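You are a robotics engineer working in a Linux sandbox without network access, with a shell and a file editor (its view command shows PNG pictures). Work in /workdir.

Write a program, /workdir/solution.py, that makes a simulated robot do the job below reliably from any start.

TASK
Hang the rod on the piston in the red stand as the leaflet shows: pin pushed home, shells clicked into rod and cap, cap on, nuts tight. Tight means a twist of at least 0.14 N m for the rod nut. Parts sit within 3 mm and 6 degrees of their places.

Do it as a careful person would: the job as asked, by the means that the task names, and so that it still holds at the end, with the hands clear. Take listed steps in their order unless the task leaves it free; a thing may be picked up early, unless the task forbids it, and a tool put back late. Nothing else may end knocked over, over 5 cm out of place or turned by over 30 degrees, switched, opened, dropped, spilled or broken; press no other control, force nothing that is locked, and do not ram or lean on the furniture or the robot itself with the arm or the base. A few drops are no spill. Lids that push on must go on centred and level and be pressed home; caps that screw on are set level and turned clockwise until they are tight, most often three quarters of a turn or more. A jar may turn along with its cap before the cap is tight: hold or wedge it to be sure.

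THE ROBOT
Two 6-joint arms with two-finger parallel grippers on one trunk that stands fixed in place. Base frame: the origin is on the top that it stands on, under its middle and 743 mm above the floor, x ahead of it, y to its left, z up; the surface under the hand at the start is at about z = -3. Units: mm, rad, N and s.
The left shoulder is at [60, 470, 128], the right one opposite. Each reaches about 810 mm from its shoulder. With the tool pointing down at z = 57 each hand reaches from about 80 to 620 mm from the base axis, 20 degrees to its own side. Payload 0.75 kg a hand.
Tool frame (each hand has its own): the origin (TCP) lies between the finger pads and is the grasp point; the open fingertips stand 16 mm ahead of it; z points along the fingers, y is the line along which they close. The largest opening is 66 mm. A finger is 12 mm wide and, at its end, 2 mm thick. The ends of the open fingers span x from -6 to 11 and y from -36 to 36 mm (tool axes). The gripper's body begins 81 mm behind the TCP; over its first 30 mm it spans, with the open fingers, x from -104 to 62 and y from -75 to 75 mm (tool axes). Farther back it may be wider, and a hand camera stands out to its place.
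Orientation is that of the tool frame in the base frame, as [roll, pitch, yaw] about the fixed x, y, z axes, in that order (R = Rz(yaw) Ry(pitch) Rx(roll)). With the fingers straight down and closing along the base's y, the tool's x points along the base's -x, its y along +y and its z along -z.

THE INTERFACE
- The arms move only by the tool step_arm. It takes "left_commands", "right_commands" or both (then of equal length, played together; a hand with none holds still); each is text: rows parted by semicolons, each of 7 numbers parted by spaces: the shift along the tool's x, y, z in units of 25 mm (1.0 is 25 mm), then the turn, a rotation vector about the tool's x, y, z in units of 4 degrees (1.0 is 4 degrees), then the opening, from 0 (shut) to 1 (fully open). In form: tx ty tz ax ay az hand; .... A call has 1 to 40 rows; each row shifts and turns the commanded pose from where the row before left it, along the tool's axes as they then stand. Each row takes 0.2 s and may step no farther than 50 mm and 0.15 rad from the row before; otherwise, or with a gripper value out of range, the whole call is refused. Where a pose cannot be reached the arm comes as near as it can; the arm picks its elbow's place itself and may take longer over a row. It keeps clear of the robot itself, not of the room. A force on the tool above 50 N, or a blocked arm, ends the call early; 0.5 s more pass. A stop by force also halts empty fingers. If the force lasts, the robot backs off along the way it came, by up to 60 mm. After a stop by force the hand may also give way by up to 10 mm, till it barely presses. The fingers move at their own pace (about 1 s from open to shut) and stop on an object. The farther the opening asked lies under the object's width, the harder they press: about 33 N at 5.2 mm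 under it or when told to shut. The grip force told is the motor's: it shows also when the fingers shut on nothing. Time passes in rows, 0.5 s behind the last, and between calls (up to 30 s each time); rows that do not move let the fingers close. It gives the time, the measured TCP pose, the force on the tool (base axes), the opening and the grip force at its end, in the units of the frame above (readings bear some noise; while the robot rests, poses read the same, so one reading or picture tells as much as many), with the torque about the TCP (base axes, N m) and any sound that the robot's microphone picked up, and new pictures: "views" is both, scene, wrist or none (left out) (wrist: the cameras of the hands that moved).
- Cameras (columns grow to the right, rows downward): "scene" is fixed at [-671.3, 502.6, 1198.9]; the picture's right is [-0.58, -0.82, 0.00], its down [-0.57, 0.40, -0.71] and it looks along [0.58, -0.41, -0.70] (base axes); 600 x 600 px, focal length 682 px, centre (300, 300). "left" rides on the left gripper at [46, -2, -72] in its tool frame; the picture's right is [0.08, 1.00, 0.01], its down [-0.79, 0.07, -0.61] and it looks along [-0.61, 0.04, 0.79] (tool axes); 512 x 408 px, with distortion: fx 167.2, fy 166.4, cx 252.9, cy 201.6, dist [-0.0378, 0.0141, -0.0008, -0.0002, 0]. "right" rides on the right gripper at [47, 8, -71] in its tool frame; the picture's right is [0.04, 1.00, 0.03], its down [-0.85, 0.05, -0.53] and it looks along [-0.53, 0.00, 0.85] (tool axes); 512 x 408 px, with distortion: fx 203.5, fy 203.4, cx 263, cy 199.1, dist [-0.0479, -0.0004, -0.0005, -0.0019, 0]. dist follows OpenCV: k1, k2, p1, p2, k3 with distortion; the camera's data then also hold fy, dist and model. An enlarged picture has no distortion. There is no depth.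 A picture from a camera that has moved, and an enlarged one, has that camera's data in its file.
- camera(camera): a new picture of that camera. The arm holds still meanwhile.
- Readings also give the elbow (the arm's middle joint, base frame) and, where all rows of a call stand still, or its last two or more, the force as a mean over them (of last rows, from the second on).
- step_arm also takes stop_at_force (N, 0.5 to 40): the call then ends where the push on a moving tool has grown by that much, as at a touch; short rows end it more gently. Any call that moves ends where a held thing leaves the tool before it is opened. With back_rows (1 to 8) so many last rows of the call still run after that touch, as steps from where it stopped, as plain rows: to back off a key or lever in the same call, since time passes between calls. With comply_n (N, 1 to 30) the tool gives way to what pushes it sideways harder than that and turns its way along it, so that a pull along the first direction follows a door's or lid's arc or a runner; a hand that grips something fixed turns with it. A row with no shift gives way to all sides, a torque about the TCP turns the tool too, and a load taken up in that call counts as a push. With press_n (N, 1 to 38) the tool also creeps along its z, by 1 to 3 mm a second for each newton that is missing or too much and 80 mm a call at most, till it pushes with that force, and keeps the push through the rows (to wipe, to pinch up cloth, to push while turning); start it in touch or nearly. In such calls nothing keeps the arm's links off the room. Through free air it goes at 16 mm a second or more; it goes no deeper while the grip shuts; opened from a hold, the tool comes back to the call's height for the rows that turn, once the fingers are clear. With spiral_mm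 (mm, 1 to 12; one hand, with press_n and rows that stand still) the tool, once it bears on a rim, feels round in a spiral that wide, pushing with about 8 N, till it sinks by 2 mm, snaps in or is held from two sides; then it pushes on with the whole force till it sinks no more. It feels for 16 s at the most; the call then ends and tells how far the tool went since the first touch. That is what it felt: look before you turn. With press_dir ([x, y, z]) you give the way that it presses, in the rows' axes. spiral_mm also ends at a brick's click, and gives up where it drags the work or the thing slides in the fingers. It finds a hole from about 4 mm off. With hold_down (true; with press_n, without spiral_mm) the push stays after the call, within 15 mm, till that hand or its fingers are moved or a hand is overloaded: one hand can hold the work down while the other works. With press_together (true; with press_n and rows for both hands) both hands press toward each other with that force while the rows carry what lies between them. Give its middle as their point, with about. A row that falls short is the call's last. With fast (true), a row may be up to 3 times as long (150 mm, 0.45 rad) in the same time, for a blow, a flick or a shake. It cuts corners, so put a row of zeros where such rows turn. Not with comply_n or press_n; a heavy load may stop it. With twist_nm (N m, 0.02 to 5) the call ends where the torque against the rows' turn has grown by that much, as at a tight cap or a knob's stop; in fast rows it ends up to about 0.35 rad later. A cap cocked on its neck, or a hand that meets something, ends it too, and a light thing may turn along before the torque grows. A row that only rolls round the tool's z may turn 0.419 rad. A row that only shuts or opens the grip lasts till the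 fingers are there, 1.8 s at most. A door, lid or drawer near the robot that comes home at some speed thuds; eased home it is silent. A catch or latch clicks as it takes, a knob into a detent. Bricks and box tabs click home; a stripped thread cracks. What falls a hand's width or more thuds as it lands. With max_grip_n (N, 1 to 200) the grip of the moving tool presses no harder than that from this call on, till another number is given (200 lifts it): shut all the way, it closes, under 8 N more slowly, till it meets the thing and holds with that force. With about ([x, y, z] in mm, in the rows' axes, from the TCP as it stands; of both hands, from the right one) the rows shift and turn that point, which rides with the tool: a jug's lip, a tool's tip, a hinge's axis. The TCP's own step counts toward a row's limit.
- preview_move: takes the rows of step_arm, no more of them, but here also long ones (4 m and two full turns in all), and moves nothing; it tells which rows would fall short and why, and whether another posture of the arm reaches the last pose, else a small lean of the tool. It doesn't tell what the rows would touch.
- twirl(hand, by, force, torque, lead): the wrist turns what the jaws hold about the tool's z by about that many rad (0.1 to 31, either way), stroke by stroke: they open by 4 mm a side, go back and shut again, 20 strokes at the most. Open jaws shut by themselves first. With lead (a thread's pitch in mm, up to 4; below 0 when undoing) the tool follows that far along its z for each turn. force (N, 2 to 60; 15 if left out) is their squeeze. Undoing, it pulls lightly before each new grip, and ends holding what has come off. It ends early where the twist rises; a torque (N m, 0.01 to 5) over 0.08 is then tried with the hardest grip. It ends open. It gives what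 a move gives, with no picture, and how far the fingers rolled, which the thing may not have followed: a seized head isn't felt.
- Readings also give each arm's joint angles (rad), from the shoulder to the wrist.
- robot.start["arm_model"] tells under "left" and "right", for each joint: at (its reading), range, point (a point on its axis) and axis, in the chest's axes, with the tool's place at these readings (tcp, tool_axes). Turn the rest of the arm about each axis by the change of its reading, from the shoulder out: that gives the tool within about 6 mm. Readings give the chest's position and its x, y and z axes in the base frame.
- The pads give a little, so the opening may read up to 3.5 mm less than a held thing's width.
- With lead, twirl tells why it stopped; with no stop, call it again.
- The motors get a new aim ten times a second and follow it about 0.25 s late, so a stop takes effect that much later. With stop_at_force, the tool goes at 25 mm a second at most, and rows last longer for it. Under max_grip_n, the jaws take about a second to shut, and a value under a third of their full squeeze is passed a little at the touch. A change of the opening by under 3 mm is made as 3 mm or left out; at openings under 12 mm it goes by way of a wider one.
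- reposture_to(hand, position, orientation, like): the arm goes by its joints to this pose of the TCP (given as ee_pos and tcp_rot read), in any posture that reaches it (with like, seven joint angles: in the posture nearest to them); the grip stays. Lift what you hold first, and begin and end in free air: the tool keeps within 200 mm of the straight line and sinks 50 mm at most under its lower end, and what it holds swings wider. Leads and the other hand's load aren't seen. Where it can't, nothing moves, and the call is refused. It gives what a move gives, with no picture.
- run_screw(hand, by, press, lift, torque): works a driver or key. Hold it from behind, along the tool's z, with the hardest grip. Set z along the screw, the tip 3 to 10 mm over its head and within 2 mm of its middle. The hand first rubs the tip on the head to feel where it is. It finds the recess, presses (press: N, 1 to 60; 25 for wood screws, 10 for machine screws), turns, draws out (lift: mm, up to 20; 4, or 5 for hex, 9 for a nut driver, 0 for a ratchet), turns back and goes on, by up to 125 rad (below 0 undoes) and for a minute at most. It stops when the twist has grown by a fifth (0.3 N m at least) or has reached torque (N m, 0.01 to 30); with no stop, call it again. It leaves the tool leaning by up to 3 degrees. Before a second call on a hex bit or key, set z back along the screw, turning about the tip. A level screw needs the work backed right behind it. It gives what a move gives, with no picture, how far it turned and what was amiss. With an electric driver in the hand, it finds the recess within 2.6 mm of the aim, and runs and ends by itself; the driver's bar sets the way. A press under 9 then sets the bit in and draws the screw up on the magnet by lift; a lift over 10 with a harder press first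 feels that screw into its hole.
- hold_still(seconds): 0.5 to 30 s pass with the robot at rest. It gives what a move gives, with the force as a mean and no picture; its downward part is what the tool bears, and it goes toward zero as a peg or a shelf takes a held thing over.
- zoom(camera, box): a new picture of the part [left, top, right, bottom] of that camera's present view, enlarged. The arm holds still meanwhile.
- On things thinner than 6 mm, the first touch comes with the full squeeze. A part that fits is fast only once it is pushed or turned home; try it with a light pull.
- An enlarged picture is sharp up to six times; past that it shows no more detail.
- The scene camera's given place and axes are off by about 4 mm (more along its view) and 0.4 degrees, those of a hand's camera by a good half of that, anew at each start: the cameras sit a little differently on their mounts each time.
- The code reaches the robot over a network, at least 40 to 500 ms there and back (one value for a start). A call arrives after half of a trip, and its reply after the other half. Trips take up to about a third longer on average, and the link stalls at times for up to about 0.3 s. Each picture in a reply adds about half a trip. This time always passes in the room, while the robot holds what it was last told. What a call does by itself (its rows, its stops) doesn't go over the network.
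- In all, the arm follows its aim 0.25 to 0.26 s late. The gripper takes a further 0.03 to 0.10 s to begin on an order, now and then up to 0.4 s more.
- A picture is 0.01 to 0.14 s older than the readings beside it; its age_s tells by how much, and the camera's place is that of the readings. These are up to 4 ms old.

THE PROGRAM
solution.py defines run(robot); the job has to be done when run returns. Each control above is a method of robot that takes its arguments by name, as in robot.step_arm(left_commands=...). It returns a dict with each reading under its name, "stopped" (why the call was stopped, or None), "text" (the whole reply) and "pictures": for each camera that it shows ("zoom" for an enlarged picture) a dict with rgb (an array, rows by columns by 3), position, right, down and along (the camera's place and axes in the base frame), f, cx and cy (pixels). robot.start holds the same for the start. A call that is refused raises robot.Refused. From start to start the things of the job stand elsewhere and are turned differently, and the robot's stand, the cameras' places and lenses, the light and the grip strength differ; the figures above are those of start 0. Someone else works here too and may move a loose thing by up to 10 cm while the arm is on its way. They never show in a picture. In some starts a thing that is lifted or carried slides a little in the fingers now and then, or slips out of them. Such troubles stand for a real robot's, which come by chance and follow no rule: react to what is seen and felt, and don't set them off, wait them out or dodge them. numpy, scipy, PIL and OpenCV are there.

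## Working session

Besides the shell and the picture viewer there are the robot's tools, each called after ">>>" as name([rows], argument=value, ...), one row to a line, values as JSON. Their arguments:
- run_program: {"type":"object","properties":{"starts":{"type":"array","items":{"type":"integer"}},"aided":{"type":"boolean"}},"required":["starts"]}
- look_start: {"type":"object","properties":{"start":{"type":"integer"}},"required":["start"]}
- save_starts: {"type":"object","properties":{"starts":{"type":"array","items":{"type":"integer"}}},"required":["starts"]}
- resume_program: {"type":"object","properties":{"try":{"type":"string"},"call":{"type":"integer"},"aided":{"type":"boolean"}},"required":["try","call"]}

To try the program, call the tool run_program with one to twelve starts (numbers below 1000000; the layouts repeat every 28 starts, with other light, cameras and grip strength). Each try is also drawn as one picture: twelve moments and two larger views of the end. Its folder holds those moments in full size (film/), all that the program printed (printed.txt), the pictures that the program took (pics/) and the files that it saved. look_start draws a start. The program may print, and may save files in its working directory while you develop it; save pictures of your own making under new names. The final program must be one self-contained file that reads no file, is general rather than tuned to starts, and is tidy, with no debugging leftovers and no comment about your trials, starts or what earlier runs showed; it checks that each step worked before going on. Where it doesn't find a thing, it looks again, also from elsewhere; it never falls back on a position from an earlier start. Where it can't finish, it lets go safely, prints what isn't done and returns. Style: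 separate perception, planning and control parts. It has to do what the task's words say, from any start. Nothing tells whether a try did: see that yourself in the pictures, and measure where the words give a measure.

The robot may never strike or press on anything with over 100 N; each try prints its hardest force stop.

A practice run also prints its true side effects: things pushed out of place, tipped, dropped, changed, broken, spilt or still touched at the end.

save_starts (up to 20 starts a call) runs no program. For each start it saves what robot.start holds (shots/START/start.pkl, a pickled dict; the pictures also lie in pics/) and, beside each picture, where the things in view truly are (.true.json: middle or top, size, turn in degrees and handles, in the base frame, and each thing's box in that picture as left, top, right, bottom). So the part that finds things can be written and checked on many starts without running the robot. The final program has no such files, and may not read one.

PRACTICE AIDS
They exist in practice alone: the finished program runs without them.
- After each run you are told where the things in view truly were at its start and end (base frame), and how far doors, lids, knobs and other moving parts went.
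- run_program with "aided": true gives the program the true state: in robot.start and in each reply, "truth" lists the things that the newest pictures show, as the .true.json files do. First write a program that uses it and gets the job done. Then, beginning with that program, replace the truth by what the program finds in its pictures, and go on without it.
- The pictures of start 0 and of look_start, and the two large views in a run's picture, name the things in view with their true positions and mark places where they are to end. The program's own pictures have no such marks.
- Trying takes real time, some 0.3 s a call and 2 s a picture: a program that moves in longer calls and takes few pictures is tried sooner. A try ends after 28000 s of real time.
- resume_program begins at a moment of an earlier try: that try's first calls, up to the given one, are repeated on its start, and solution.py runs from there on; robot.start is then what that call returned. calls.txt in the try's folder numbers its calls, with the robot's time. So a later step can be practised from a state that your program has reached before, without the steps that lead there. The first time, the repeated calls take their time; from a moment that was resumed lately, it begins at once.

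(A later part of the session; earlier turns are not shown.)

```bash
cd /workdir; cat src/36_job.py
```

```text
class Job:
    """The leaflet's steps."""

    TRIES = 6
    # How far a base may have moved since it was last seen: shifts and turns.
    PLAY = {'stand': (0.1, 0.1, 0.1, 0.001, 0.001, 0.001), 'rod': (0.3, 0.3, 0.2, 0.01, 0.01, 0.02),
            'cap': (1.5, 1.5, 0.5, 0.01, 0.01, 0.03)}

    def __init__(self, robot):
        self.cell = Cell(robot)
        self.kit, self.hands = self.cell.kit, Handler(self.cell)
        self.planner, self.scout, self.runner = self.hands.planner, self.hands.scout, NutRunner(self.hands)

    def steps(self):
        """What has to come about, in order, and the call that does it."""
        kit = self.kit
        return [('parts found', self.take_stock),
                ('rod in the piston', self.hang_rod),
                ('pin started', self.start_pin),
                ('pin pushed home', self.drive_pin),
                ('shell clicked into the rod', lambda: self.fit_shell(0, kit.rod, kit.big_end())),
                ('shell clicked into the cap', lambda: self.fit_shell(1, kit.cap, np.eye(4))),
                ('cap on', self.put_cap),
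                ('first nut on', lambda: self.start_nut(0)),
                ('second nut on', lambda: self.start_nut(1)),
                *[(f'{which} nut {state}', lambda index=index: self.tighten_nut(index))
                  for state in ('run down', 'tight') for index, which in enumerate(('first', 'second'))],
                ('rod set straight', self.straighten),
                ('pin checked', self.drive_pin)]

    def attempt(self, step):
        """Carries out a step. After trouble the hands get clear, and it is begun anew."""
        for count in range(1, self.TRIES + 1):
            try:
                return step()
            except Failed as trouble:
                print(f'Trouble: {trouble}.')
                self.recover(put_away=count % 3 == 0)
        raise Failed('a step keeps failing')

    def recover(self, put_away):
        for arm in sorted(self.cell.arms, key=lambda arm: bool(arm.held)):
            arm.shunned.append(arm.q)
            with contextlib.suppress(Failed):
                self.hands.get_clear(arm)
                if arm.held and put_away:
                    self.hands.put_away(arm)

    def withdraw(self):
        """Takes both hands well clear of the work."""
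        for arm in self.cell.arms * 2:
            with contextlib.suppress(Failed):
                self.cell.travel(arm, arm.home)

    def take_stock(self):
        """Finds the parts, then measures the stand and the kit's size from three sides."""
        cell, stand, views = self.cell, self.kit.stand, []
        self.scout.take_stock()
        for arm in cell.arms:
            if cell.face(arm, [stand], stand.middle(), 220, 0.8):
                views.append(cell.picture(arm, stand.corners()))
        views.append(cell.picture(None, stand.corners()))
        for doubt in (3, 0.5):
            fit = measure(stand, views, stand.T, doubt * np.array([1, 1, 0.5, 0.001, 0.001, 0.01, 0.005]), 0.5)
            stand.found(fit.T @ shift(stand.shape.middle * (1 - fit.size)))
            self.kit.resize(self.kit.size * fit.size)
        self.scout.find_circlip()

    def present(self, part, goal, point):
        """Brings a part to where its way in begins, with the other hand looking on at a point.

        Returns the arm, and that way as seen from the part's base.
        """
        move, base = self.hands.fetch(part, goal), goal.bases[0]
        self.cell.face(self.cell.other(move.arm), [part, base], point, avoid=move.path @ move.grasp.T)
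        return move.arm, inv(base.T) @ move.path

    def measure_base(self, base, points, arm=None):
        """Takes views of some points of a base, and sets them right on it."""
        views = self.cell.pictures(apply(base.T, points), arm)
        fit = measure(base, views, base.T, self.PLAY[base.name], 1., (0, 0, 0))
        base.found(fit.T)
        return fit.views

    def align(self, arm, base, points, doubt):
        """Measures how the held part stands to the base that it goes into."""
        part, views = arm.held, self.measure_base(base, points, arm)
        spread = doubt * np.repeat([1, min(part.extent / 2400, 0.025)], 3)
        arm.carry(part, measure(part, views, part.T, spread, 0.15, apply(inv(arm.hold), TIP)).T)

    def inspect(self, part, base, points, spread=(1, 1, 1, 0.03, 0.03, 0.03)):
        """Measures how a part that has been let go sits on its base."""
        part.found(part.T, base)
        views = self.measure_base(base, points)
        part.found(measure(part, views, base.T @ part.seat, spread, 0.15, (0, 0, 0)).T, base)

    def sits(self, part, T, length, angle):
        """Whether a part is out of the hands and within so many mm and degrees of pose T."""
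        self.cell.things()
        limits = np.r_[np.broadcast_to(length, 3), np.broadcast_to(angle, 3) * DEG]
        return not self.cell.holder(part) and bool(np.all(np.abs(part.offset(T)) < limits))

    def hang_rod(self):
        kit, k = self.kit, self.kit.size
        rod, stand, nose = kit.rod, kit.stand, np.zeros(3)
        whole, lower = corners((-40, -60, 40), (40, 60, 270)), corners((-35, -40, 35), (35, 40, 200))
        self.scout.make_sure(stand)
        self.scout.make_sure(rod, kit.bore())
        if not self.sits(rod, kit.bore(), 1.5, 4):
            arm, way = self.present(rod, from_above(kit.bore(), 95 * k, [stand]), apply(kit.bore(), 50 * EZ))
            self.align(arm, stand, whole, 2)
            arm.hover(raised(stand.T @ way[-1], 84 * k), nose, -EZ)
            require(arm.feed(raised(stand.T @ way[-1], 35 * k), nose, -EZ, 4) < 5, 'the rod catches on the stand')
            self.align(arm, stand, lower, 1)
            arm.hover(raised(stand.T @ way[-1], 33 * k), nose, -EZ)
            require(arm.feed(raised(stand.T @ way[-1], -2), nose, -EZ, 8) < 4.5, 'the rod catches on the piston')
            self.hands.let_go(arm, 90)
            self.inspect(rod, stand, lower)
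        require(self.sits(rod, kit.bore(), 1.5, 4), "the rod's eye is not in line with the piston's bore")

    def pin_goal(self, tilt):
        """The pin's way until it has passed half the rod's eye. Where room is short it starts with its tail up."""
        kit = self.kit
        stages = [(-4, 1), (5, 1), (8, 0.65), (10, 0.3), (12, 0), (30, 0)] if tilt else [(-4, 0), (30, 0)]
        return Goal([kit.bore() @ shift([(depth - BOSS_FACE) * kit.size, 0, -2.5 * tilt * share]) @ turn(1, tilt * share)
                     @ shift(-PIN_HALF * kit.size * EX) for depth, share in stages], [kit.stand, kit.rod])

    def start_pin(self):
        kit, k = self.kit, self.kit.size
        pin, stand, scene = kit.pin, kit.stand, corners((-100, -30, 17), (10, 30, 67))
        self.scout.make_sure(stand)
        goal = self.pin_goal(0)
        tail = np.pad(apply(goal.path[0], pin.outline), ((0, 0), (0, 1)))
        if block_distances(np.array(self.cell.blocks([pin, stand])), tail).min() < 1:
            goal = self.pin_goal(14 * DEG)
        self.scout.make_sure(pin, goal.path[-1])
        if self.sits(pin, goal.path[-1], (8, 3, 3), 10):
            return
        arm, way = self.present(pin, goal, apply(kit.bore(), -40 * EX))
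        inward, nose = stand.T[:3, 0], PIN_HALF * k * way[-1][0, :3]
        self.align(arm, stand, scene, 2)
        arm.hover(shift(2 * inward) @ stand.T @ way[0], nose, inward)
        self.align(arm, stand, scene, 0.7)
        for T in way[1:]:
            require(arm.feed(stand.T @ T, nose, inward, 10) < 3, 'the pin does not go in')
        self.hands.let_go(arm)

    def drive_pin(self):
        kit, k = self.kit, self.kit.size
        pin, stand, bore = kit.pin, kit.stand, kit.bore()
        inward = bore[:3, 0]
        poses = [(abs(lean - 45) / 20 + abs(roll) / 100, bore @ shift(-PIN_HALF * k * EX) @ turn(0, roll * DEG)
                  @ frame(leaning(1, -lean), side * EY, -6.5 * k * EZ) @ shift(-TIP + 5 * side * EX))
                 for roll in range(-75, 76, 15) for side in (1, -1) for lean in np.array([22, 30, 40, 50]) + 5 * side]
        plan = self.planner.poke(poses, (pin.offset(bore)[0] - 5) * inward, 0, [pin, stand])
        require(plan, 'no hand can push the pin')
        _, arm, _, (start, end), q = plan[0]
        arm.set_fingers(0)
        self.cell.travel(arm, q)
        self.cell.take_bearings(arm)
        arm.slide(start, 5)
        arm.settle(start, loose=inward)
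        missing = arm.push(shift(2 * inward) @ end, inward, 9) - 2
        pin.found(shift(-max(missing, 0) * inward) @ bore)
        arm.relax()
        arm.slide(backed(shift(-10 * inward) @ arm.pose(), 30))
        require(missing < 1.5, 'the pin does not go home')

    def choose(self, parts, index, goals):
        """Of two like parts, gives each to the goal that it can reach more easily."""
        if index == 0 and not any(part.lost or part.base or self.cell.holder(part) for part in parts):
            parts[:] = min(itertools.permutations(parts), key=lambda order: sum(
                min(total(self.planner.delivery(*pair)), 2 * Planner.FAIR) for pair in zip(order, goals)))
        self.scout.make_sure(parts[index], goals[index].path[-1])
        return parts[index]

    def shell_goals(self):
        kit = self.kit
        return [from_above(kit.rod.T @ kit.big_end(), 62, [kit.rod]), from_above(kit.cap.T, 40, [kit.cap])]

    def shell_cost(self):
        """How hard it is to set a shell into the cap where that lies."""
        return self.planner.put_cost(self.kit.shells[1], self.shell_goals()[1]) if self.kit.cap.T[2, 2] > 0.95 else np.inf

    def fit_shell(self, index, base, seat):
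        kit, link = self.kit, self.cell.link
        scene, nose = apply(seat, corners((-15, -40, -35), (15, 40, 33))), -SHELL_RADIUS * kit.size * EZ
        for part in (kit.rod, kit.cap):
            self.scout.make_sure(part)
        if base is kit.cap and not self.cell.holder(kit.shells[1]):
            self.hands.arrange(base, self.shell_cost)
        shell, clicks = self.choose(kit.shells, index, self.shell_goals()), link.clicks
        if not self.sits(shell, base.T @ seat, (1.5, 2, 3), (6, 6, 6)):
            arm, way = self.present(shell, self.shell_goals()[index], apply(base.T, seat[:3, 3]))
            self.align(arm, base, np.vstack([scene, way[0][:3, 3]]), 2)
            arm.hover(raised(base.T @ way[-1], 22), nose, EZ)
            self.align(arm, base, scene, 0.7)
            arm.hover(raised(base.T @ way[-1], 12), nose, EZ)
            require(arm.feed(base.T @ way[-1], nose, -EZ, 4) < 5, f'the shell catches on the {base.name}')
            self.hands.let_go(arm, 70)
            self.inspect(shell, base, scene)
        require(self.sits(shell, base.T @ seat, (1.5, 2, 3), (6, 6, 6)), f'the shell lies askew in the {base.name}')
        self.press_shell(shell, base.T @ seat, lambda: link.clicks > clicks)
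        self.inspect(shell, base, scene)
        require(self.sits(shell, base.T @ seat, (2.5, 2.5, 1.5 if link.clicks > clicks else 0.5), 6),
                f'the shell has not clicked into the {base.name}')

    def press_shell(self, shell, T, clicked):
        poses = [(abs(lean) / 10, T @ frame(leaning(0, lean), side * EX, leaning(0, lean) * 20.1 * shell.size) @ shift(-TIP))
                 for side in (1, -1) for lean in (0, 10, -10)]
        plan = self.planner.poke(poses, 30 * EZ, 6, [shell.base])
        require(plan, 'no hand can press the shell')
        _, arm, _, (_, end), q = plan[0]
        arm.set_fingers(6)
        self.cell.travel(arm, q)
        arm.slide(raised(end, 5), 5)
        arm.settle(raised(end, 5))
        arm.push(raised(end, -5), -EZ, 34, done=clicked)
        arm.relax()
        arm.slide(backed(arm.pose(), 60))

    def put_cap(self):
        kit = self.kit
        cap, rod, nose = kit.cap, kit.rod, np.zeros(3)
        seat, studs = kit.big_end() @ turn(0, np.pi), (STUD_TOP - ROD_LENGTH) * kit.size
        scene = apply(kit.big_end(), corners((-15, -42, -25), (15, 42, 70)))
        self.scout.make_sure(rod)
        self.scout.make_sure(cap, rod.T @ seat)
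        if not self.sits(cap, rod.T @ seat, 1.5, 4):
            arm, way = self.present(cap, from_above(rod.T @ seat, studs + 10, [rod]), apply(rod.T @ seat, -studs * EZ))
            for doubt, height in ((2, 3), (0.7, 2)):
                self.align(arm, rod, scene, doubt)
                arm.hover(raised(rod.T @ way[-1], studs + height), nose, EZ)
            require(arm.feed(raised(rod.T @ way[-1], -2), nose, -EZ, 10) < 4.5, 'the cap catches on the studs')
            self.hands.let_go(arm, 50)
            self.inspect(cap, rod, scene)
        require(self.sits(cap, rod.T @ seat, 1.5, 4), 'the cap does not sit on the rod')
        cap.found(cap.T, rod)

    def nut_goal(self, side):
        """A nut's way onto its stud, with as much of a first turn as a hand can give it there."""
        kit = self.kit
        top = kit.rod.T @ kit.stud(side)
        goals = [Goal([raised(top, 10), *(screwed(top, angle) for angle in np.linspace(0, spin, 4))], [kit.rod, kit.cap])
                 for spin in (2.1, 0.5)]
        return goals[int(self.planner.put_cost(kit.nuts[0], goals[0]) > Planner.FAIR)]

    def start_nut(self, index):
        """Sets a nut on its stud and gives it the first turn."""
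        kit, rod, nose = self.kit, self.kit.rod, np.zeros(3)
        self.scout.make_sure(rod)
        goals, thread = [self.nut_goal(side) for side in (-1, 1)], kit.stud(2 * index - 1, STUD_TOP - 5)
        nut = self.choose(kit.nuts, index, goals)
        if not self.sits(nut, rod.T @ thread, (3, 3, 7), (15, 15, 180)):
            arm, way = self.present(nut, goals[index], goals[index].path[1][:3, 3])
            for doubt, height in ((1.5, 3), (0.6, 2)):
                self.align(arm, rod, apply(way[1], corners((-25, -25, -43), (25, 25, 24))), doubt)
                arm.hover(raised(rod.T @ way[1], height), nose, EZ)
            require(arm.feed(raised(rod.T @ way[1], -8), nose, -EZ, 4) < 7, 'the nut does not go onto its stud')
            self.runner.stroke(arm, nut, arm.pose() @ arm.hold)
            self.runner.look(arm, nut)
        require(self.sits(nut, rod.T @ thread, (3, 3, 7), (15, 15, 180)), 'the nut is not on its stud')
        nut.found(nut.T, rod)

    def tighten_nut(self, index):
        self.start_nut(index)
        self.runner.tighten(self.kit.nuts[index])

    def straighten(self):
        """Turns the rod and the piston back, as tightening the nuts has turned them in the stand."""
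        rod, bore = self.kit.rod, self.kit.bore()
        self.scout.make_sure(rod)
        if not self.sits(rod, bore, 3, (4, 4, 2.5)):
            plan = self.planner.best_take(rod, fitting_grasps(rod))
            require(plan, 'no hand can reach the rod')
            arm = plan[0].arm
            self.hands.approach(rod, plan[0])
            rod.found(self.hands.close_on(arm, rod, rod.T, plan[0].grasp))
            hold = inv(arm.pose()) @ rod.T
            T = bore @ turn(2, -rod.offset(bore)[5]) @ inv(bore) @ arm.pose()
            arm.slide(T, 3)
            arm.settle(T)
            rod.found(arm.pose() @ hold)
            self.hands.let_go(arm, 90)
            self.inspect(rod, self.kit.stand, corners((-35, -40, 35), (35, 40, 200)))
        require(self.sits(rod, bore, 3, (4, 4, 2.5)), 'the rod does not stand straight')


def run(robot):
    job = Job(robot)
    steps = job.steps()
    try:
        job.cell.calibrate()
        while steps:
            job.attempt(steps[0][1])
            steps.pop(0)
    except Failed as trouble:
        job.recover(put_away=True)
        print(f"Gave up, as {trouble}. Not done: {', '.join(name for name, _ in steps)}.")
    job.withdraw()
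```

```bash
cd /workdir; cat src/32_cell.py src/33_scout.py
```

```text
class Cell:
    """The robot and what it knows of its workplace: it looks, and it moves clear of things."""

    # Poses from which the hands' cameras survey the bench: bearing toward the other arm, distance from
    # the shoulder, and the tool's lean outward, lean to the side and roll.
    SURVEY = ((15, 270, 0, 0, 0), (45, 330, 0, -15, 0), (72, 400, 8, 0, 0), (55, 400, 12, 20, 90),
              (35, 400, 18, -20, -90), (60, 330, 25, 0, 130), (65, 220, -8, 10, -45), (80, 190, -10, 0, 20))
    SAFE_HEIGHT = 335

    def __init__(self, robot):
        self.link = Link(robot)
        self.arms = [Arm(self.link, hand) for hand in HANDS]
        self.scene = View(robot.start['pictures']['scene'])
        self.bench, self.kit = Bench(), Kit()
        self.foot = np.eye(4)  # the pose of the mast's foot

    def other(self, arm):
        return self.arms[arm is self.arms[0]]

    def holder(self, part):
        return next((arm for arm in self.arms if arm.held is part), None)

    @contextlib.contextmanager
    def supposing(self, part, T):
        """Takes a part to lie at pose T, and the hands to be empty, while a plan is made."""
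        before = part.T, part.base, [arm.held for arm in self.arms]
        part.T, part.base, (self.arms[0].held, self.arms[1].held) = T, None, (None, None)
        try:
            yield
        finally:
            part.T, part.base, (self.arms[0].held, self.arms[1].held) = before

    def things(self):
        """All that is known to stand on the bench or to be in a hand."""
        for arm in self.arms:
            if arm.held:
                arm.held.T = arm.pose() @ arm.hold
        for part in self.kit.loose:
            if part.base:
                part.T = None if part.base.T is None else part.base.T @ part.seat
        return [p for p in (self.kit.leaflet, *self.kit.fixed, *self.kit.loose) if p.T is not None]

    def blocks(self, apart):
        """Blocks for the robot's body and for all things, apart from some and from what sits on those."""
        things = [p for p in self.things() if p not in apart and not (p.base and p.base in apart)]
        return robot_blocks(self.foot, [arm.kin.shoulder for arm in self.arms]) + sum(map(part_blocks, things), [])

    def room(self, places, part):
        """How far the bench is free round the spots under some places, for a part to lie there."""
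        free = cv2.distanceTransform(grow(grow(self.bench.bare, 12), -12).astype(np.uint8), cv2.DIST_L2, 5)
        column, row = (places[:, :2] - self.bench.CORNER).astype(int).T
        balls = np.array([(x, y, self.bench.z + 10, 0) for x, y, _ in places])
        return np.minimum(free[row, column], block_distances(np.array(self.blocks([part])), balls).min(1))

    def space(self, arm, touching=None, alone=False, without=None):
        """The arm's surroundings; alone takes the other arm to be at home.

        Given things that they are touching, the fingers may come up to these and to the bench.
        """
        other = self.other(arm)
        top = [block(np.eye(4), (-900, -1500, -100), (1500, 1500, self.bench.z))]
        hard = self.blocks([arm.held, without, *(touching or [])]) + (top if touching is None else [])
        balls = Space(other, [], [], None).gripping(other.width).body(other.home if alone else other.q)
        load = apply(arm.hold, arm.held.outline) if arm.held else ()
        return Space(arm, hard, sum(map(part_blocks, touching or []), top), np.vstack(balls)).gripping(arm.width, load)

    def travel(self, arm, q):
        """Takes an arm to some joint readings; an empty arm that is in the way goes home first."""
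        other, space, route = self.other(arm), self.space(arm), None
        if norm(q - arm.q) < 0.01:
            return
        if not other.held and norm(other.q - other.home) > 0.1 and q is not arm.home:
            if ball_clearance(np.vstack(space.body(q)), space.balls) > 70:
                with contextlib.suppress(Failed):
                    route = space.route(arm.q, q)
            if route is None:
                self.travel(other, other.home)
        arm.trail = []
        arm.traverse(eased(route or self.space(arm).route(arm.q, q)))

    def blockers(self, looker, *posture):
        """The bodies that may stand in a camera's way, as (shape, pose); posture is the looker's joints and width."""
        bodies = [(p.shape, p.T) for p in self.things()] + [(MAST, self.foot @ MAST_POSE), (MAST_FOOT, self.foot)]
        for arm in self.arms:
            q, width = posture if posture and arm is looker else (arm.q, arm.width)
            T, points, axes = arm.kin.chain(q + arm.cal.error(q))
            bodies += [(FINGERS[side], T @ shift(side * width / 2 * EY)) for side in (-1, 1)]
            bodies += [(LINK, frame(points[i + 1] - points[i], axes[1], points[i])) for i in (1, 2)]
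            if arm is not looker:
                bodies += [(PALM, T), (HAND_CAMERA, arm.camera())]
        return bodies

    def aimed(self, arm, T=None):
        """The whole view of a hand's camera, or of the scene camera, without a new picture."""
        view = copy.copy(arm.lens if arm else self.scene)
        view.T = T if T is not None else arm.camera() if arm else self.scene.T
        return view

    def picture(self, arm, points=None):
        """A new view from a hand's camera, or from the scene camera, enlarged round some points."""
        camera, whole = arm.hand if arm else 'scene', self.aimed(arm)
        if points is None:
            view = View(self.link.call('camera', camera=camera)['pictures'][camera], whole.T)
        else:
            view = View(self.link.call('zoom', camera=camera, box=whole.box(points))['pictures']['zoom'], whole.T)
        view.blockers = self.blockers(arm)
        return view

    def sees(self, arm, point):
        """Whether a point lies near enough in front of a hand's camera."""
        view = self.aimed(arm)
        return view.holds(view.project(point)) and norm(view.T[:3, 3] - point) < 420

    def pictures(self, points, first=None):
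        """Enlarged views of some points from all cameras that face them, beginning with one hand's."""
        middle = points.mean(0)
        arms = [arm for arm in sorted(self.arms, key=lambda arm: arm is not first) if arm is first or self.sees(arm, middle)]
        return [self.picture(arm, points + 8 * unit(points - middle)) for arm in (*arms, None)]

    def take_bearings(self, arm):
        """Improves an arm's calibration by what its camera sees of the bench."""
        view = self.picture(arm)
        information = self.bench.locate(view, 12)
        if information is not None:
            arm.cal.learn(arm.cal.camera_misfit(arm.q, view.T, information))

    def rise(self, arm):
        """Lifts a hand straight up to where nothing on the bench can be in its way."""
        T = arm.pose()
        for lean in np.arange(0, 60, 10) * DEG:
            heading = rot(2, arm.q[0])
            up = pose(heading @ rot(1, -lean) @ heading.T @ T[:3, :3], [*T[:2, 3], max(T[2, 3], self.SAFE_HEIGHT)])
            if arm.cal.reading(up) is not None:
                return arm.follow(eased([arm.q, arm.cal.reading(up)]))
        raise Failed(f'the {arm.hand} arm cannot rise')

    def find_fingertips(self, arm):
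        """Learns how the camera sits on the hand from where it sees the fingers."""
        sights = []
        for width in (25, 45, MAX_WIDTH):
            arm.set_fingers(width)
            view = self.picture(arm, apply(arm.pose(), corners((-15, -width / 2 - 14, 0), (15, width / 2 + 14, 20))))
            view.T, view.blockers = arm.cal.seat(), []
            sights.append((Shape(*[finger_solid(side, arm.width) for side in (-1, 1)]), [view]))
        tip = TIP
        for doubt in (2.5, 0.7):
            fits = [Fit(*sight, shift(tip - TIP), [doubt] * 3 + [0.004] * 3, 0.05, TIP) for sight in sights]
            tip = np.median([apply(fit.T, TIP) for fit in fits], axis=0)
        if np.median([fit.score for fit in fits]) > 0.2:
            arm.cal.learn(arm.cal.fingertip_misfit(apply(inv(arm.cal.seat()), tip)))

    def survey_poses(self, arm):
        inward = -np.sign(arm.kin.shoulder[1])
        for bearing, distance, lean, side, roll in self.SURVEY:
            heading = rot(2, inward * bearing * DEG)
            R = heading @ rot(1, np.pi - lean * DEG) @ rot(0, inward * side * DEG) @ rot(2, inward * roll * DEG)
            q = arm.kin.ik(pose(R, [*(arm.kin.shoulder + distance * heading[:, 0])[:2], self.SAFE_HEIGHT + 10]))
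            if arm.kin.within_limits(q):
                yield q

    def survey(self, arm):
        """Shows the bench to a hand's camera from several poses. Returns (joints, view, information) for each."""
        sightings = []
        for i, q in enumerate(self.survey_poses(arm)):
            arm.follow(eased([arm.q, q]))
            if i == 1:
                self.find_fingertips(arm)
            view = self.picture(arm)
            information = self.bench.locate(view, 110)
            if information is not None and np.all(np.less(gap(view.T, view.told), (100, 0.25))):
                sightings.append((arm.q, view, information))
                self.bench.views.append(view)
        arm.follow(eased([arm.q, arm.home]))
        if len(sightings) < 3:
            raise Failed(f'the {arm.hand} camera does not find itself on the bench')
        return sightings

    def calibrate(self):
        """Maps the bench and learns the arms' errors on it."""
        for arm in self.arms:
            self.rise(arm)
            arm.follow(eased([arm.q, arm.home + [0.5 * np.sign(arm.kin.shoulder[1]), 0, 0, 0, 0, 0]]))
        self.bench.z = -5.
        for x, y in itertools.product((90, 370), (-370, -70, 230)):
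            self.bench.views.append(self.picture(None, corners((x - 140, y - 150, 0), (x + 140, y + 150, 0))))
        tiles = len(self.bench.views)
        self.bench.redraw()
        sightings = {arm.cal: self.survey(arm) for arm in self.arms}
        for _ in range(2):
            self.bench.adjust(tiles)
        tie_bench_to_arms(self.bench, sightings)
        self.bench.redraw()
        self.scene.T = self.bench.views[0].T
        self.find_mast()

    def find_mast(self):
        for doubt in (6, 2):
            self.foot = Fit(MAST_FOOT, self.bench.views, self.foot, [doubt, doubt, doubt / 2, 0.001, 0.001, 0.005], 0.5).T

    def viewpoints(self, arm, point, distance, elevation, space):
        """Reachable (cost, joints) from which a hand's camera faces a point, best across the scene camera's view."""
        random = np.random.default_rng(int(self.link.readings['t']))
        aim = inv(arm.cal.seat() @ frame(arm.cal.seat()[2, :3] - 0.17 * arm.cal.seat()[0, :3], EY))
        across = unit(np.cross(EZ, self.scene.T[:3, 3] - point))
        options = []
        for _ in range(900):
            higher, further = random.normal(0, 0.25), random.uniform(1, 1.8)
            direction = rot(2, random.uniform(-np.pi, np.pi)) @ rot(1, -elevation - higher)[:, 0]
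            T = frame(-direction, random.standard_normal(3), point + direction * distance * further) @ aim
            options.append((2 * abs(higher) + 1.5 * further - 1.5 * abs(direction @ across) + space.least_strain(T), T))
        for cost, T in sorted(options, key=lambda option: option[0])[:120]:
            q = space.rate([T])[1]
            if q is not None and space.clearance(q) > 22:
                yield cost + 0.05 * np.abs(q - arm.q).sum(), q

    def face(self, arm, parts, point, distance=150, elevation=0.6, avoid=()):
        """Brings a hand's camera to where it sees some parts well, and tells whether it could.

        It keeps out of the way of the other hand, which is going to take the poses to avoid.
        """
        other, space = self.other(arm), self.space(arm).gripping(MAX_WIDTH)
        for q in (other.cal.reading(T, np.sign(other.q[4])) for T in avoid):
            space.balls = space.balls if q is None else np.vstack([space.balls, *self.space(other).body(q)])
        options = []
        for cost, q in itertools.islice(self.viewpoints(arm, point, distance, elevation, space), 12):
            view = self.aimed(arm, arm.cal.tool(q) @ arm.cal.seat())
            view.blockers = self.blockers(arm, q, MAX_WIDTH)
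            for part in parts:
                seen = apply(part.T, part.shape.seen(view, part.T, 2000)[0])
                cost -= 3 / len(parts) * np.log(1 + np.sum(norm(seen - point) < distance / 3))
            options.append((cost, q))
        if options:
            self.travel(arm, min(options, key=lambda option: option[0])[1])
            arm.set_fingers(MAX_WIDTH)
            self.take_bearings(arm)
        return bool(options)
class Scout:
    """Finds the things on the bench, and finds them again when they have gone."""

    REACH = 150  # mm round a place that one look covers

    def __init__(self, cell):
        self.cell, self.kit = cell, cell.kit

    def bodies(self, part):
        """What takes up room on the bench, besides this part."""
        cell = self.cell
        return ([(p.shape, p.T) for p in cell.things() if part not in (p, p.base)] + [(MAST_FOOT, cell.foot)]
                + [(ARM_BASE, shift([*arm.kin.shoulder[:2], 0])) for arm in cell.arms])

    def size_up(self, search, part, sizes=(1.,), slides=(0,)):
        """Finds a large thing and its size; it may stand farther along its y than it first seems."""
        def best(fits):
            return max(fits, key=lambda fit: fit.score * np.sqrt(fit.count))

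        T = best(search.candidates(part, part.ways()[:1], self.bodies(part), growth=0.05)).T
        views, spread = search.best_views(part, T, 10), np.array([3, 0.02 * part.extent, 1, 0.005, 0.005, 0.02, 0.035])
        fit = best(Fit(shape, views, T @ shift(y * EY), spread, 0.5, (0, 0, 0))
                   for shape, y in itertools.product([Shape(*part.solids, size=size) for size in sizes], slides))
        part.resize(fit.shape.size * fit.size)
        fit = measure(part, views, fit.T, 0.4 * spread, 0.5, (0, 0, 0))
        part.resize(part.size * fit.size)
        part.found(fit.T)

    def take_stock(self):
        """Finds what the views of the survey show. The stand gives the size of the whole kit."""
        kit, search = self.kit, Search(self.cell.bench, self.cell.bench.views)
        self.size_up(search, kit.stand)
        self.size_up(search, kit.leaflet, (0.96, 1.07), range(-100, 101, 25))
        kit.resize(kit.stand.size)
        resting_pin = Part('pin on its rest', pin_rest_solids() + pin_solids(PIN_REST_HEIGHT), twins=kit.pin_rest.twins[1:])
        resting_pin.resize(kit.size)
        for part in (kit.rod, kit.cradle, kit.tray, resting_pin, kit.cap, *kit.shells, *kit.nuts):
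            ways = part.ways(2) if part in kit.shells else part.ways()[:1]
            fit = search.candidates(part, ways, self.bodies(part), count=5)[0]
            if fit.score > CLEAR:
                part.found(fit.T)
                if part is resting_pin:
                    kit.pin_rest.found(fit.T)
                    kit.pin.found(fit.T @ shift(PIN_REST_HEIGHT * kit.size * EZ))

    def find_circlip(self):
        """Turns the stand's x toward the circlip. It is looked for in the bore that the scene camera faces."""
        stand, clip = self.kit.stand, Shape(*circlip_solids(), size=self.kit.size)
        facing, averted = sorted((stand.T @ twin for twin in stand.twins),
                                 key=lambda T: -apply(inv(T), self.cell.scene.T[:3, 3])[0])
        view = self.cell.picture(None, apply(facing, clip.corners))
        views = Fit(stand.shape, [view], facing, np.repeat([0.1, 0.001], 3), 1.).views
        stand.found(facing if Fit(clip, views, facing, np.repeat([0.1, 0.001], 3), 0.1).score > SURE else averted)

    def overlook(self, place):
        """Views of the bench round a place, from the scene camera and from the hands' cameras on several sides."""
        cell, area = self.cell, place + corners(*np.outer([-1, 1], [self.REACH, self.REACH, 0]))
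        views, sides = [], []
        for arm in sorted(cell.arms, key=lambda arm: (bool(arm.held), norm(arm.kin.shoulder - place))):
            for _, q in cell.viewpoints(arm, place, 230, 1.1, cell.space(arm, alone=True)):
                side = unit((arm.cal.tool(q) @ arm.cal.seat())[:3, 3] - place)
                if len(sides) < 4 and all(norm(side - other) > 0.4 for other in sides):
                    with contextlib.suppress(Failed):
                        cell.travel(arm, q)
                        if not arm.held:
                            arm.set_fingers(MAX_WIDTH)
                        cell.take_bearings(arm)
                        views += [cell.picture(arm, area)] + [cell.picture(None, area) for _ in range(len(sides) == 0)]
                        sides.append(side)
        return views or [cell.picture(None, area)]

    def confirm(self, part, T):
        """Tests a guess in enlarged pictures."""
        views = self.cell.pictures(apply(T, part.shape.corners))
        fit = Fit(part.shape, views, T, np.maximum(lying_spread(T, 2, 6 / part.extent), np.repeat([1, 0.08], 3)), 0.6)
        return Fit(part.shape, views, fit.T, np.repeat([1, 0.05], 3), 0.6)

    def places(self, near):
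        """Spots on the bench to look at: a given one, then all others, the nearest first."""
        grid = np.array([(x, y, self.cell.bench.z) for x in (70, 280, 490) for y in range(-440, 441, 220)])
        in_leaflet = -block_distances(np.array(part_blocks(self.kit.leaflet)), np.pad(grid + 50 * EZ, ((0, 0), (0, 1))))
        return [np.r_[near[:2], self.cell.bench.z], *sorted(grid[in_leaflet.max(1) < 40], key=lambda p: norm(p - near))]

    def make_sure(self, part, *hints):
        """Looks for a part if it is lost: where it was, at some poses that it may have taken, and all over the bench."""
        if not part.lost:
            return
        near = (self.kit.stand if part.T is None else part).middle()
        guesses = [] if part.T is None else [T for T in (part.T, *hints) if norm(apply(T, part.shape.middle) - near) < 100]
        part.T, part.base = None, None
        for place in self.places(near):
            search = Search(self.cell.bench, self.overlook(place))
            fits = search.candidates(part, part.ways(), self.bodies(part), place, self.REACH, 12)
            fits = [self.confirm(part, T) for T in guesses + [fit.T for fit in fits[:3] if fit.score > FAINT]]
            best, guesses = max(fits, key=lambda fit: fit.score, default=None), []
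            if best and best.score > (CLEAR + SURE) / 2:
                return part.found(best.T)
        raise Failed(f'the {part.name} was not found')
```

```bash
cd /workdir; cat src/21_calibration.py src/23_grasps.py src/24_planner.py
```

```text
class Calibration:
    """Where an arm's hand and camera truly are for given joint readings, learnt from pictures."""

    # Expected sizes of: joint offsets, joint gains, bending per N m, the camera's seat (shift, turn).
    SPREAD = np.r_[[0.015] * 3, [0.05] * 3, [0.003] * 6, [0.003] * 3, [0.01] * 3, [2.] * 3, [0.005] * 3]
    # Scatter of the joints that the model cannot explain.
    PLAY = np.array([0.0006, 0.0005, 0.0005, 0.001, 0.001, 0.001])

    def __init__(self, kinematics, seat):
        self.kin = kinematics
        self.told_seat = seat
        self.x, self.certainty = np.zeros(len(self.SPREAD)), np.eye(len(self.SPREAD))

    def error(self, q, x=None):
        p = (self.x if x is None else x) * self.SPREAD
        return p[:6] + p[6:12] * q + p[12:18] * self.kin.gravity(q)

    def seat(self, x=None):
        """The camera's pose in the tool's frame."""
        return self.told_seat @ twist(((self.x if x is None else x) * self.SPREAD)[18:])

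    def tool(self, q, x=None):
        return self.kin.fk(q + self.error(q, x))

    def reading(self, T, bend=1):
        """The joint readings at which the tool truly has this pose, or None."""
        true = self.kin.ik(T, bend)
        if not self.kin.within_limits(true, -0.1):
            return None
        q = true - self.error(true - self.x[:6] * self.SPREAD[:6])
        return q if self.kin.within_limits(q) else None

    def camera_misfit(self, q, camera, information):
        """The misfit, as a function of the unknowns, with a camera pose that was found on the bench."""
        axes = (self.kin.fk(q) @ self.told_seat)[:3, :3].T
        J = np.kron(np.eye(2), axes) @ self.kin.jacobian(q, self.told_seat[:3, 3]) * self.PLAY
        scatter = J @ J.T + 4 * np.linalg.inv(information.T @ information) + np.diag(np.repeat([0.1, 3e-4], 3) ** 2)
        weight = np.linalg.inv(np.linalg.cholesky(scatter))
        return lambda x, remap=np.asarray: weight @ untwist(inv(self.tool(q, x) @ self.seat(x)) @ remap(camera))

    def fingertip_misfit(self, seen):
        """The misfit with the fingertips' place as seen in the camera's own axes."""
        return lambda x: (apply(self.seat(x), seen) - TIP) / 0.2

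    def doubts(self, x):
        return self.certainty @ (x - self.x)

    def learn(self, misfit):
        """Takes in one observation, unless it is far from all that is known."""
        fit = least_squares(lambda x: np.r_[self.doubts(x), misfit(x)], self.x, method='lm', ftol=1e-4)
        if fit.cost < 40:
            self.x, self.certainty = fit.x, np.linalg.qr(fit.jac, mode='r')
        return fit.cost < 40


def tie_bench_to_arms(bench, sightings):
    """Shifts, turns and scales the bench map to suit both arms' kinematics, and calibrates them.

    sightings gives, for each calibration, its (joint readings, located view, information).
    """
    spread = np.array([25, 25, 10, 0.015, 0.015])
    misfits = {c: [c.camera_misfit(q, view.T, information) for q, view, information in rows]
               for c, rows in sightings.items()}

    def remap(g):
        dx, dy, dz, yaw, growth = g * spread
        origin = np.array([200, 0, bench.z])
        return lambda T: (pose(rot(2, yaw), origin + [dx, dy, dz])
                          @ pose(T[:3, :3], (T[:3, 3] - origin) * (1 + growth)))

    def residuals(x):
        rows = [x[:5]]
        for c, own in zip(misfits, np.split(x[5:], len(misfits))):
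            rows += [c.doubts(own)] + [misfit(own, remap(x[:5])) for misfit in misfits[c]]
        return np.concatenate(rows)

    start = np.concatenate([np.zeros(5)] + [c.x for c in misfits])
    start = least_squares(residuals, start, method='lm', ftol=1e-2).x
    g = least_squares(residuals, start, loss='soft_l1', f_scale=3, max_nfev=6).x[:5]
    for view in bench.views:
        view.T = remap(g)(view.T)
    bench.z += g[2] * spread[2]
    for c, rows in sightings.items():
        for q, view, information in rows:
            c.learn(c.camera_misfit(q, view.T, information))
Grasp = namedtuple('Grasp', 'T width cost')  # the tool's pose in the part's frame


def pinches(part, point, approach, closing, width, cost=0.):
    """The two grasps that put the fingertips at a point of a part, given for size 1."""
    return [Grasp(frame(approach, side * closing, np.array(point) * part.size) @ shift(-TIP), width * part.size, cost)
            for side in (1, -1)]


def all_round(part, grasps):
    """The grasps, on every side on which the part is the same."""
    return [grasp._replace(T=twin @ grasp.T) for grasp in grasps for twin in part.twins]


def leaning(axis, degrees):
    """Straight down, but turned about an axis."""
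    return rot(axis, degrees * DEG) @ -EZ


def fitting_grasps(part):
    """Grasps with which a part can be put in its place."""
    if part.name == 'rod':
        groups = [pinches(part, (0, 0, 94), leaning(0, lean), EX, 20.8, lean / 40) for lean in (0, 15, 30)]
    elif part.name == 'pin':
        groups = [pinches(part, 4 * leaning(1, -lean) - 9 * EX, leaning(1, -lean), EY, 2 * PIN_RADIUS, lean / 60)
                  for lean in (0, 10, 20, 30)]
    elif part.name == 'shell':
        groups = [pinches(part, 22.2 * leaning(0, lean), leaning(0, lean), EX, 19, lean / 10) for lean in (0, 15, 30)]
    elif part.name == 'cap':
        groups = [pinches(part, -24 * EZ, -leaning(0, lean), EX, 20.9, lean / 30) for lean in (0, 20)]
    else:
        groups = [pinches(part, 5.2 * EZ, leaning(0, lean), EX, 12.3, lean / 3) for lean in (0, 6, 12)]
    return sum(groups, [])


def lifting_grasps(part):
    """Further grasps, good for passing a part to the other hand or for putting it down anew."""
    if part.name == 'rod':
        groups = [pinches(part, (-3, 0, 72), leaning(1, 90 + lean), EY, 25.7, abs(lean) / 30) for lean in (0, 20, -15)]
    elif part.name == 'pin':
        groups = [pinches(part, 4 * leaning(1, lean) + 9 * EX, leaning(1, lean), EY, 2 * PIN_RADIUS, cost)
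                  for lean, cost in ((15, 0), (30, 0), (45, 1))]
    elif part.name == 'shell':
        groups = [pinches(part, (x, 0, z), leaning(1, lean), EY, 2 * SHELL_RADIUS, 1.)
                  for lean, x, z in ((0, 0, -7), (45, -3.5, -6), (90, -6, -3), (135, -2, -5.5))]
        groups += [pinches(part, (-2, 0, -21.75), -EX, EZ, 2.6, 2.)]
    elif part.name == 'cap':
        groups = [pinches(part, (0, 27, -17), leaning(0, lean), EX, 20.7, abs(lean) / 60) for lean in (0, -20, -40, 20)]
        groups += [pinches(part, (-5, 30 * side, -11.8), -EX, EZ, LUG_HEIGHT, 1.) for side in (1, -1)]
    else:
        groups = [pinches(part, 6.5 * EZ + 2.5 * leaning(1, lean), leaning(1, lean), EY, 14.6, 2.) for lean in (45, 90, 135)]
        groups += [pinches(part, 4.5 * EZ, leaning(0, lean), EX, 12.3, lean / 30) for lean in (25, 45)]
    return sum(groups, [])


def backed(T, distance):
    """A tool pose drawn back along the fingers."""
    return T @ shift(-distance * EZ)


def raised(T, height):
    return shift(height * EZ) @ T


def screwed(T, angle):
    """A nut's pose after a clockwise turn on its thread."""
    return T @ pose(rot(2, -angle), -angle / (2 * np.pi) * PITCH * EZ)
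Goal = namedtuple('Goal', 'path bases')  # the poses that a part passes on its way in, and what it may touch
Move = namedtuple('Move', 'cost arm grasp path q')  # path: the part's poses; q: the joints where the move begins


def cheapest(moves, count=1):
    return sorted((move for move in moves if move.q is not None), key=lambda move: move.cost)[:count]


def total(moves):
    return sum(move.cost for move in moves) if moves else np.inf


def from_above(T, height, bases=()):
    return Goal([raised(T, height), raised(T, height / 2), T], list(bases))


class Planner:
    """Chooses hands and grasps. A plan is a list of moves; it is empty when there is no way."""

    STANDOFF = 60  # mm from which a hand comes straight at a part
    GAP = 6  # mm between each open finger and the part
    FAIR = 14  # the cost of a plan that needs no alternative

    def __init__(self, cell):
        self.cell = cell
        self.random = np.random.default_rng(2)

    @staticmethod
    def lowest(tool, grasp):
        """The height of the fingers' lowest point."""
        return placed(tool, finger_balls(grasp.width))[:, 2].min()

    def takes(self, arm, part, grasps):
        """The ways to pick a part up, best first. A part that is in a hand already stays as it is."""
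        if self.cell.holder(part):
            return [Move(0., arm, grasp, [], arm.q) for grasp in grasps
                    if arm.held is part and np.allclose(grasp.T, arm.grasp.T)]
        space, moves = self.cell.space(arm, [part], alone=True), []
        floor = apply(part.T, part.shape.edges[:, 0])[:, 2].min()
        for grasp in grasps:
            T = part.T @ grasp.T
            if T[2, 2] < -0.5 and self.lowest(T, grasp) > floor - 1:
                poses = [backed(T, self.STANDOFF), backed(T, 15), T, raised(T, self.STANDOFF)]
                cost, q = space.gripping(grasp.width + 2 * self.GAP).rate(poses)
                moves.append(Move(cost + grasp.cost + 3 * abs(T[2, 1]), arm, grasp, [part.T], q))
        return cheapest(moves, None)

    def puts(self, arm, part, grasps, goal):
        """For each grasp the best way to bring a part to its goal, best first."""
        space, moves = self.cell.space(arm, goal.bases, alone=True, without=part), []
        for grasp in grasps:
            loaded = space.gripping(grasp.width + self.GAP, apply(inv(grasp.T), part.outline))
            options = []
            for path in (np.array(goal.path) @ twin for twin in part.twins):
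                tools = list(path @ grasp.T)
                if tools[-1][2, 2] < 0 and self.lowest(tools[-1], grasp) > self.cell.bench.z - 1:
                    cost, q = loaded.rate(tools + [backed(tools[-1], 25)])
                    options.append(Move(cost + grasp.cost, arm, grasp, path, q))
            moves += [best._replace(grasp=grasp._replace(T=twin @ grasp.T), path=best.path @ inv(twin))
                      for best in cheapest(options) for twin in part.twins]
        return cheapest(moves, None)

    def put_cost(self, part, goal):
        """How hard it is for the better hand to fit a part, however it came by it."""
        return min(total(self.puts(arm, part, fitting_grasps(part), goal)[:1]) for arm in self.cell.arms)

    def poke(self, poses, way, width, touching):
        """The best way for either hand to press with its fingertips in one of some (cost, tool pose)."""
        moves = []
        for arm in self.cell.arms:
            space = self.cell.space(arm, touching, alone=True).gripping(width)
            for extra, T in poses:
                path = [shift(way) @ T, T]
                cost, q = space.rate([backed(path[0], 15), *path])
                moves.append(Move(cost + extra + 0.002 * gap(arm.pose(), T)[0], arm, None, path, q))
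        return cheapest(moves)

    def stroke(self, arms, nut, touching):
        """The grip from which one of some hands can turn a nut farthest."""
        moves = []
        for arm, grasp in itertools.product(arms, fitting_grasps(nut)):
            space = self.cell.space(arm, touching, alone=True).gripping(grasp.width)
            path = [nut.T @ turn(2, -angle * DEG) for angle in range(0, 720, 15)]
            rated = [space.rate([raised(T, 18) @ grasp.T, T @ grasp.T]) for T in path[:24]] * 2
            for first in (i for i in range(0, 24, 4) if rated[i][1] is not None):
                last = first
                while last < first + 20 and rated[last + 1][0] < self.FAIR and norm(rated[last + 1][1] - rated[last][1]) < 0.8:
                    last += 1
                cost = np.mean([cost for cost, _ in rated[first:last + 1]]) + rated[first][0] + 60 / (last - first + 0.1)
                moves.append(Move(cost + grasp.cost, arm, grasp, path[first:last + 1], rated[first][1]))
        return cheapest(moves)

    def delivery(self, part, goal, grasps=None):
        """The best way to bring a part to its goal, with one hand if that is good enough."""
        grasps = grasps or fitting_grasps(part)
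        plan = self.direct(part, grasps, goal)
        if total(plan) < self.FAIR or part.name in ('shell', 'nut'):
            return plan
        return min(plan, self.passed(part, grasps, goal), key=total)

    def direct(self, part, grasps, goal):
        """The best (take, put) for one hand alone."""
        plans = []
        for arm in self.cell.arms:
            puts = self.puts(arm, part, grasps, goal)
            plans += [[take, put] for take in self.takes(arm, part, [put.grasp for put in puts])
                      for put in puts if put.grasp is take.grasp]
        return min(plans, key=total, default=[])

    def passed(self, part, grasps, goal):
        """The best (take, give, receive, put) with a pass from hand to hand."""
        pairs = []
        for giver, taker in itertools.permutations(self.cell.arms):
            takes = self.takes(giver, part, [giver.grasp] if giver.held else all_round(part, lifting_grasps(part)))[:12]
            puts = self.puts(taker, part, grasps, goal) if takes else []
            for take, put in itertools.product(takes, puts[::len(puts) // 100 * 2 + 1]):
                room = self.room_between(take, put)
                if room > 4:
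                    pairs.append((take.cost + put.cost + 6 * np.exp(-room / 5), take, put))
        pairs.sort(key=lambda pair: pair[0])
        meetings = ((take, self.meeting(part, take, put), put) for _, take, put in pairs[:40])
        return min(itertools.islice(([take, *meeting, put] for take, meeting, put in meetings if meeting), 8),
                   key=total, default=[])

    def room_between(self, *moves):
        """Clearance between two hands on one part."""
        return ball_clearance(*[placed(m.grasp.T, np.vstack([hand_balls(m.arm.cal.seat()),
                                                             finger_balls(m.grasp.width + self.GAP)])) for m in moves])

    def meeting(self, part, give, receive):
        """Where two hands with their grasps on a part can best meet, low over the bare bench: (give, receive)."""
        spaces = [self.cell.space(m.arm, alone=True, without=part).gripping(
            m.grasp.width + 2 * self.GAP, apply(inv(m.grasp.T), part.outline)) for m in (give, receive)]
        directions = [m.grasp.T[:3, 2] for m in (give, receive)]
        places = self.random.uniform((120, -200, 110), (450, 200, 330), (300, 3))
        options = []
        for place, room in zip(places, self.cell.room(places, part)):
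            wanted = [unit(unit(place - m.arm.kin.shoulder) - 0.8 * EZ + 0.5 * self.random.standard_normal(3))
                      for m in (give, receive)]
            spin = self.random.standard_normal(3)
            T = pose(Rotation.align_vectors([*wanted, spin], [*directions, EX], [1, 1, 0.05])[0].as_matrix(), place)
            T = T @ shift(-part.shape.middle)
            options.append((sum(s.least_strain(T @ m.grasp.T) for s, m in zip(spaces, (give, receive)))
                            + place[2] / 200 + np.interp(room, [0, 60], [1, 0]), T))
        for cost, T in sorted(options, key=lambda option: option[0])[:40]:
            rated = [s.rate([backed(T @ m.grasp.T, d) for d in order])
                     for s, m, order in zip(spaces, (give, receive), ((0, self.STANDOFF), (self.STANDOFF, 0)))]
            if all(q is not None and s.clearance(q) > 25 for s, (_, q) in zip(spaces, rated)):
                links = [s.body(q)[1] for s, (_, q) in zip(spaces, rated)]
                if ball_clearance(*links) > 60:
                    return [m._replace(cost=cost / 2, path=[T], q=q) for m, (_, q) in zip((give, receive), rated)]
        return []

    def best_take(self, part, grasps):
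        return cheapest(sum((self.takes(arm, part, all_round(part, grasps)) for arm in self.cell.arms), []))

    def righting(self, part):
        """The best way to pick a part up so that it can be put on its usual side."""
        return self.best_take(part, [grasp for grasp in lifting_grasps(part) if (part.rests[0] @ grasp.T)[2, 2] < -0.5])

    def detour(self, part, cost_onward):
        """The best way to put a part down on the bare bench, so that the job can go on from there.

        A part that cannot be put on its usual side at once is put on the next one. Returns (cost, plan).
        """
        places = self.random.uniform((60, -380, 0), (480, 380, 0), (400, 3)) + self.cell.bench.z * EZ
        places = places[self.cell.room(places, part) > part.extent / 2 + 15][:40]
        places = sorted(places, key=lambda place: abs(place[1]) + 0.3 * norm(place - part.middle()))
        for rest in part.rests[:2]:
            poses = [pose(rot(2, self.random.uniform(-np.pi, np.pi)), place) @ part.lying(rest) for place in places]
            plans = (self.delivery(part, from_above(T, 40), fitting_grasps(part) + lifting_grasps(part)) for T in poses)
            options = []
            for plan in itertools.islice(filter(None, plans), 12):
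                with self.cell.supposing(part, plan[-1].path[-1]):
                    onward = cost_onward() if rest is part.rests[0] else self.FAIR + total(self.righting(part))
                options.append((max(total(plan), onward), plan))
                if sum(cost < self.FAIR for cost, _ in options) == 3:
                    break
            if options:
                return min(options, key=lambda option: option[0])
        return np.inf, []
```

```bash
cd /workdir; cat dev/e11.py; cat dev/s.sh dev/o.sh; ls runs/030_start10 | head -30
```

```text
from dbg import *
def hooks():
    wrap_(Job,'align',lambda j,r,n,a,b,*x,**k:log('align',a.held.name,'in',b.name,tw(inv(b.T)@a.pose()@a.hold),'w',a.width))
    wrap_(Job,'inspect',lambda j,r,n,p,b,*x,**k:log('inspect',p.name,'in',b.name,tw(p.seat)))
    wrap_(Handler,'close_on',lambda h,r,n,a,p,T,g:log('grip',p.name,a.hand,'dw',float(a.width-g.width)))
    wrap_(Handler,'relocate',lambda h,r,n,p,plan:log('RELOCATED',p.name,p.middle()))
    wrap_(Scout,'make_sure',lambda h,r,n,p,*a:n and log('REFOUND',p.name,p.middle(),p.T[2,:3]))
    wrap_(NutRunner,'look',lambda s,r,n,a,p:log('nutlook h',float(s.height(p)),'yaw',float(np.arctan2(p.seat[1,0],p.seat[0,0])/DEG%60),'rod',s.kit.rod.offset(s.kit.bore())[3:]*57.3))
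    Q=[]
    wrap_(NutRunner,'turn',lambda s,r,n,a,p,*x,**k:Q.append('%d/%.1f'%(100*r,a.width) if len(p)==1 else '%d'%(100*r)))
    wrap_(NutRunner,'stroke',lambda s,r,n,*a:(log('stroke peak',float(r),*Q),Q.clear()))
    f=Job.recover
    def recover(j,*a,**k): err();rel();return f(j,*a,**k)
    Job.recover=recover
    for cls,name in ((Search,'candidates'),(Scout,'size_up'),(Cell,'calibrate')):
        def quiet(*a,_f=getattr(cls,name),**k):
            S['quiet']+=1
            try: return _f(*a,**k)
            finally: S['quiet']-=1
        setattr(cls,name,quiet)
def run(robot):
    robot=begin(robot);hooks();done=0
    if robot.start['t']>0:
        o,name=resume(robot);done=int(name);j=Job.__new__(Job);j.cell=o.cell;j.kit=o.kit;j.hands=Handler(j.cell);j.planner,j.scout,j.runner=j.hands.planner,j.hands.scout,NutRunner(j.hands)
    else: j=Job(robot);S['cell']=j.cell
    try:
        if robot.start['t']==0: j.cell.calibrate();j.cell.truth=S.get('all');save(j,'0')
        for i,(name,f) in list(enumerate(j.steps(),1))[done:globals().get('LAST')]:
            j.attempt(f);j.cell.bench.views=[];rel();log('DONE',name);save(j,str(i))
    except Failed: j.recover(True);log('GAVE UP')
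    except Exception: err();log('CRASH')
    j.withdraw();log('END')
#!/bin/bash
# s.sh RUN : one line per start + troubles
for d in /workdir/runs/$1*; do echo "== $(basename $d) $(grep DONE $d/out.txt | tail -1) $(tail -1 $d/out.txt | cut -c1-40)"; grep -E "ERROR|RELOC|REFOUND" $d/out.txt | sed -E "s/ERROR Failed\(//; s/ < attempt.*//; s/require:[0-9]+ < //; s/ c[0-9]+\]/]/; s/:[0-9]+//g" | cut -c1-${3:-150} | head -${2:-5}; done
#!/bin/bash
# o.sh RUN [from-pattern] : compact log
for d in /workdir/runs/$1*; do echo "== $(basename $d)"; sed -n "/${2:-.}/,\$p" $d/out.txt | grep -v -E "${3:-travel|find_finger}" | cut -c1-${4:-170}; done
calls.txt
ck_0.key
ck_0.pkl
ck_1.key
ck_1.pkl
ck_10.key
ck_10.pkl
ck_11.key
ck_11.pkl
ck_12.key
ck_12.pkl
ck_13.key
ck_13.pkl
ck_14.key
ck_14.pkl
ck_15.key
ck_15.pkl
ck_2.key
ck_2.pkl
ck_3.key
ck_3.pkl
ck_4.key
ck_4.pkl
ck_5.key
ck_5.pkl
ck_6.key
ck_6.pkl
ck_7.key
ck_7.pkl
ck_8.key
```

```bash
cd /workdir; grep -n "CHECKPOINT\|TROUBLE\|Trouble" runs/030_start10/out.txt | cut -c1-160; wc -l runs/030_start10/out.txt
```

```text
1:[58 148s c30] CHECKPOINT 0 call 58
11:[68 208s c74] CHECKPOINT 1 call 68
51:[169 373s c82] CHECKPOINT 2 call 169
72:[221 460s c87] CHECKPOINT 3 call 221
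79:[255 517s c88] CHECKPOINT 4 call 255
110:[332 636s c93] CHECKPOINT 5 call 332
146:[407 755s c98] CHECKPOINT 6 call 407
180:[493 890s c111] CHECKPOINT 7 call 493
255:[606 1101s c123] CHECKPOINT 8 call 606
278:[662 1214s c128] CHECKPOINT 9 call 662
360:[795 1478s c138] CHECKPOINT 10 call 795
446:[959 1852s c148] CHECKPOINT 11 call 959
466:[985 1913s c152] CHECKPOINT 12 call 985
481:[1009 1943s c155] CHECKPOINT 13 call 1009
495:[1033 1988s c156] CHECKPOINT 14 call 1033
501:[1052 2019s c157] CHECKPOINT 15 call 1052
505 runs/030_start10/out.txt
```

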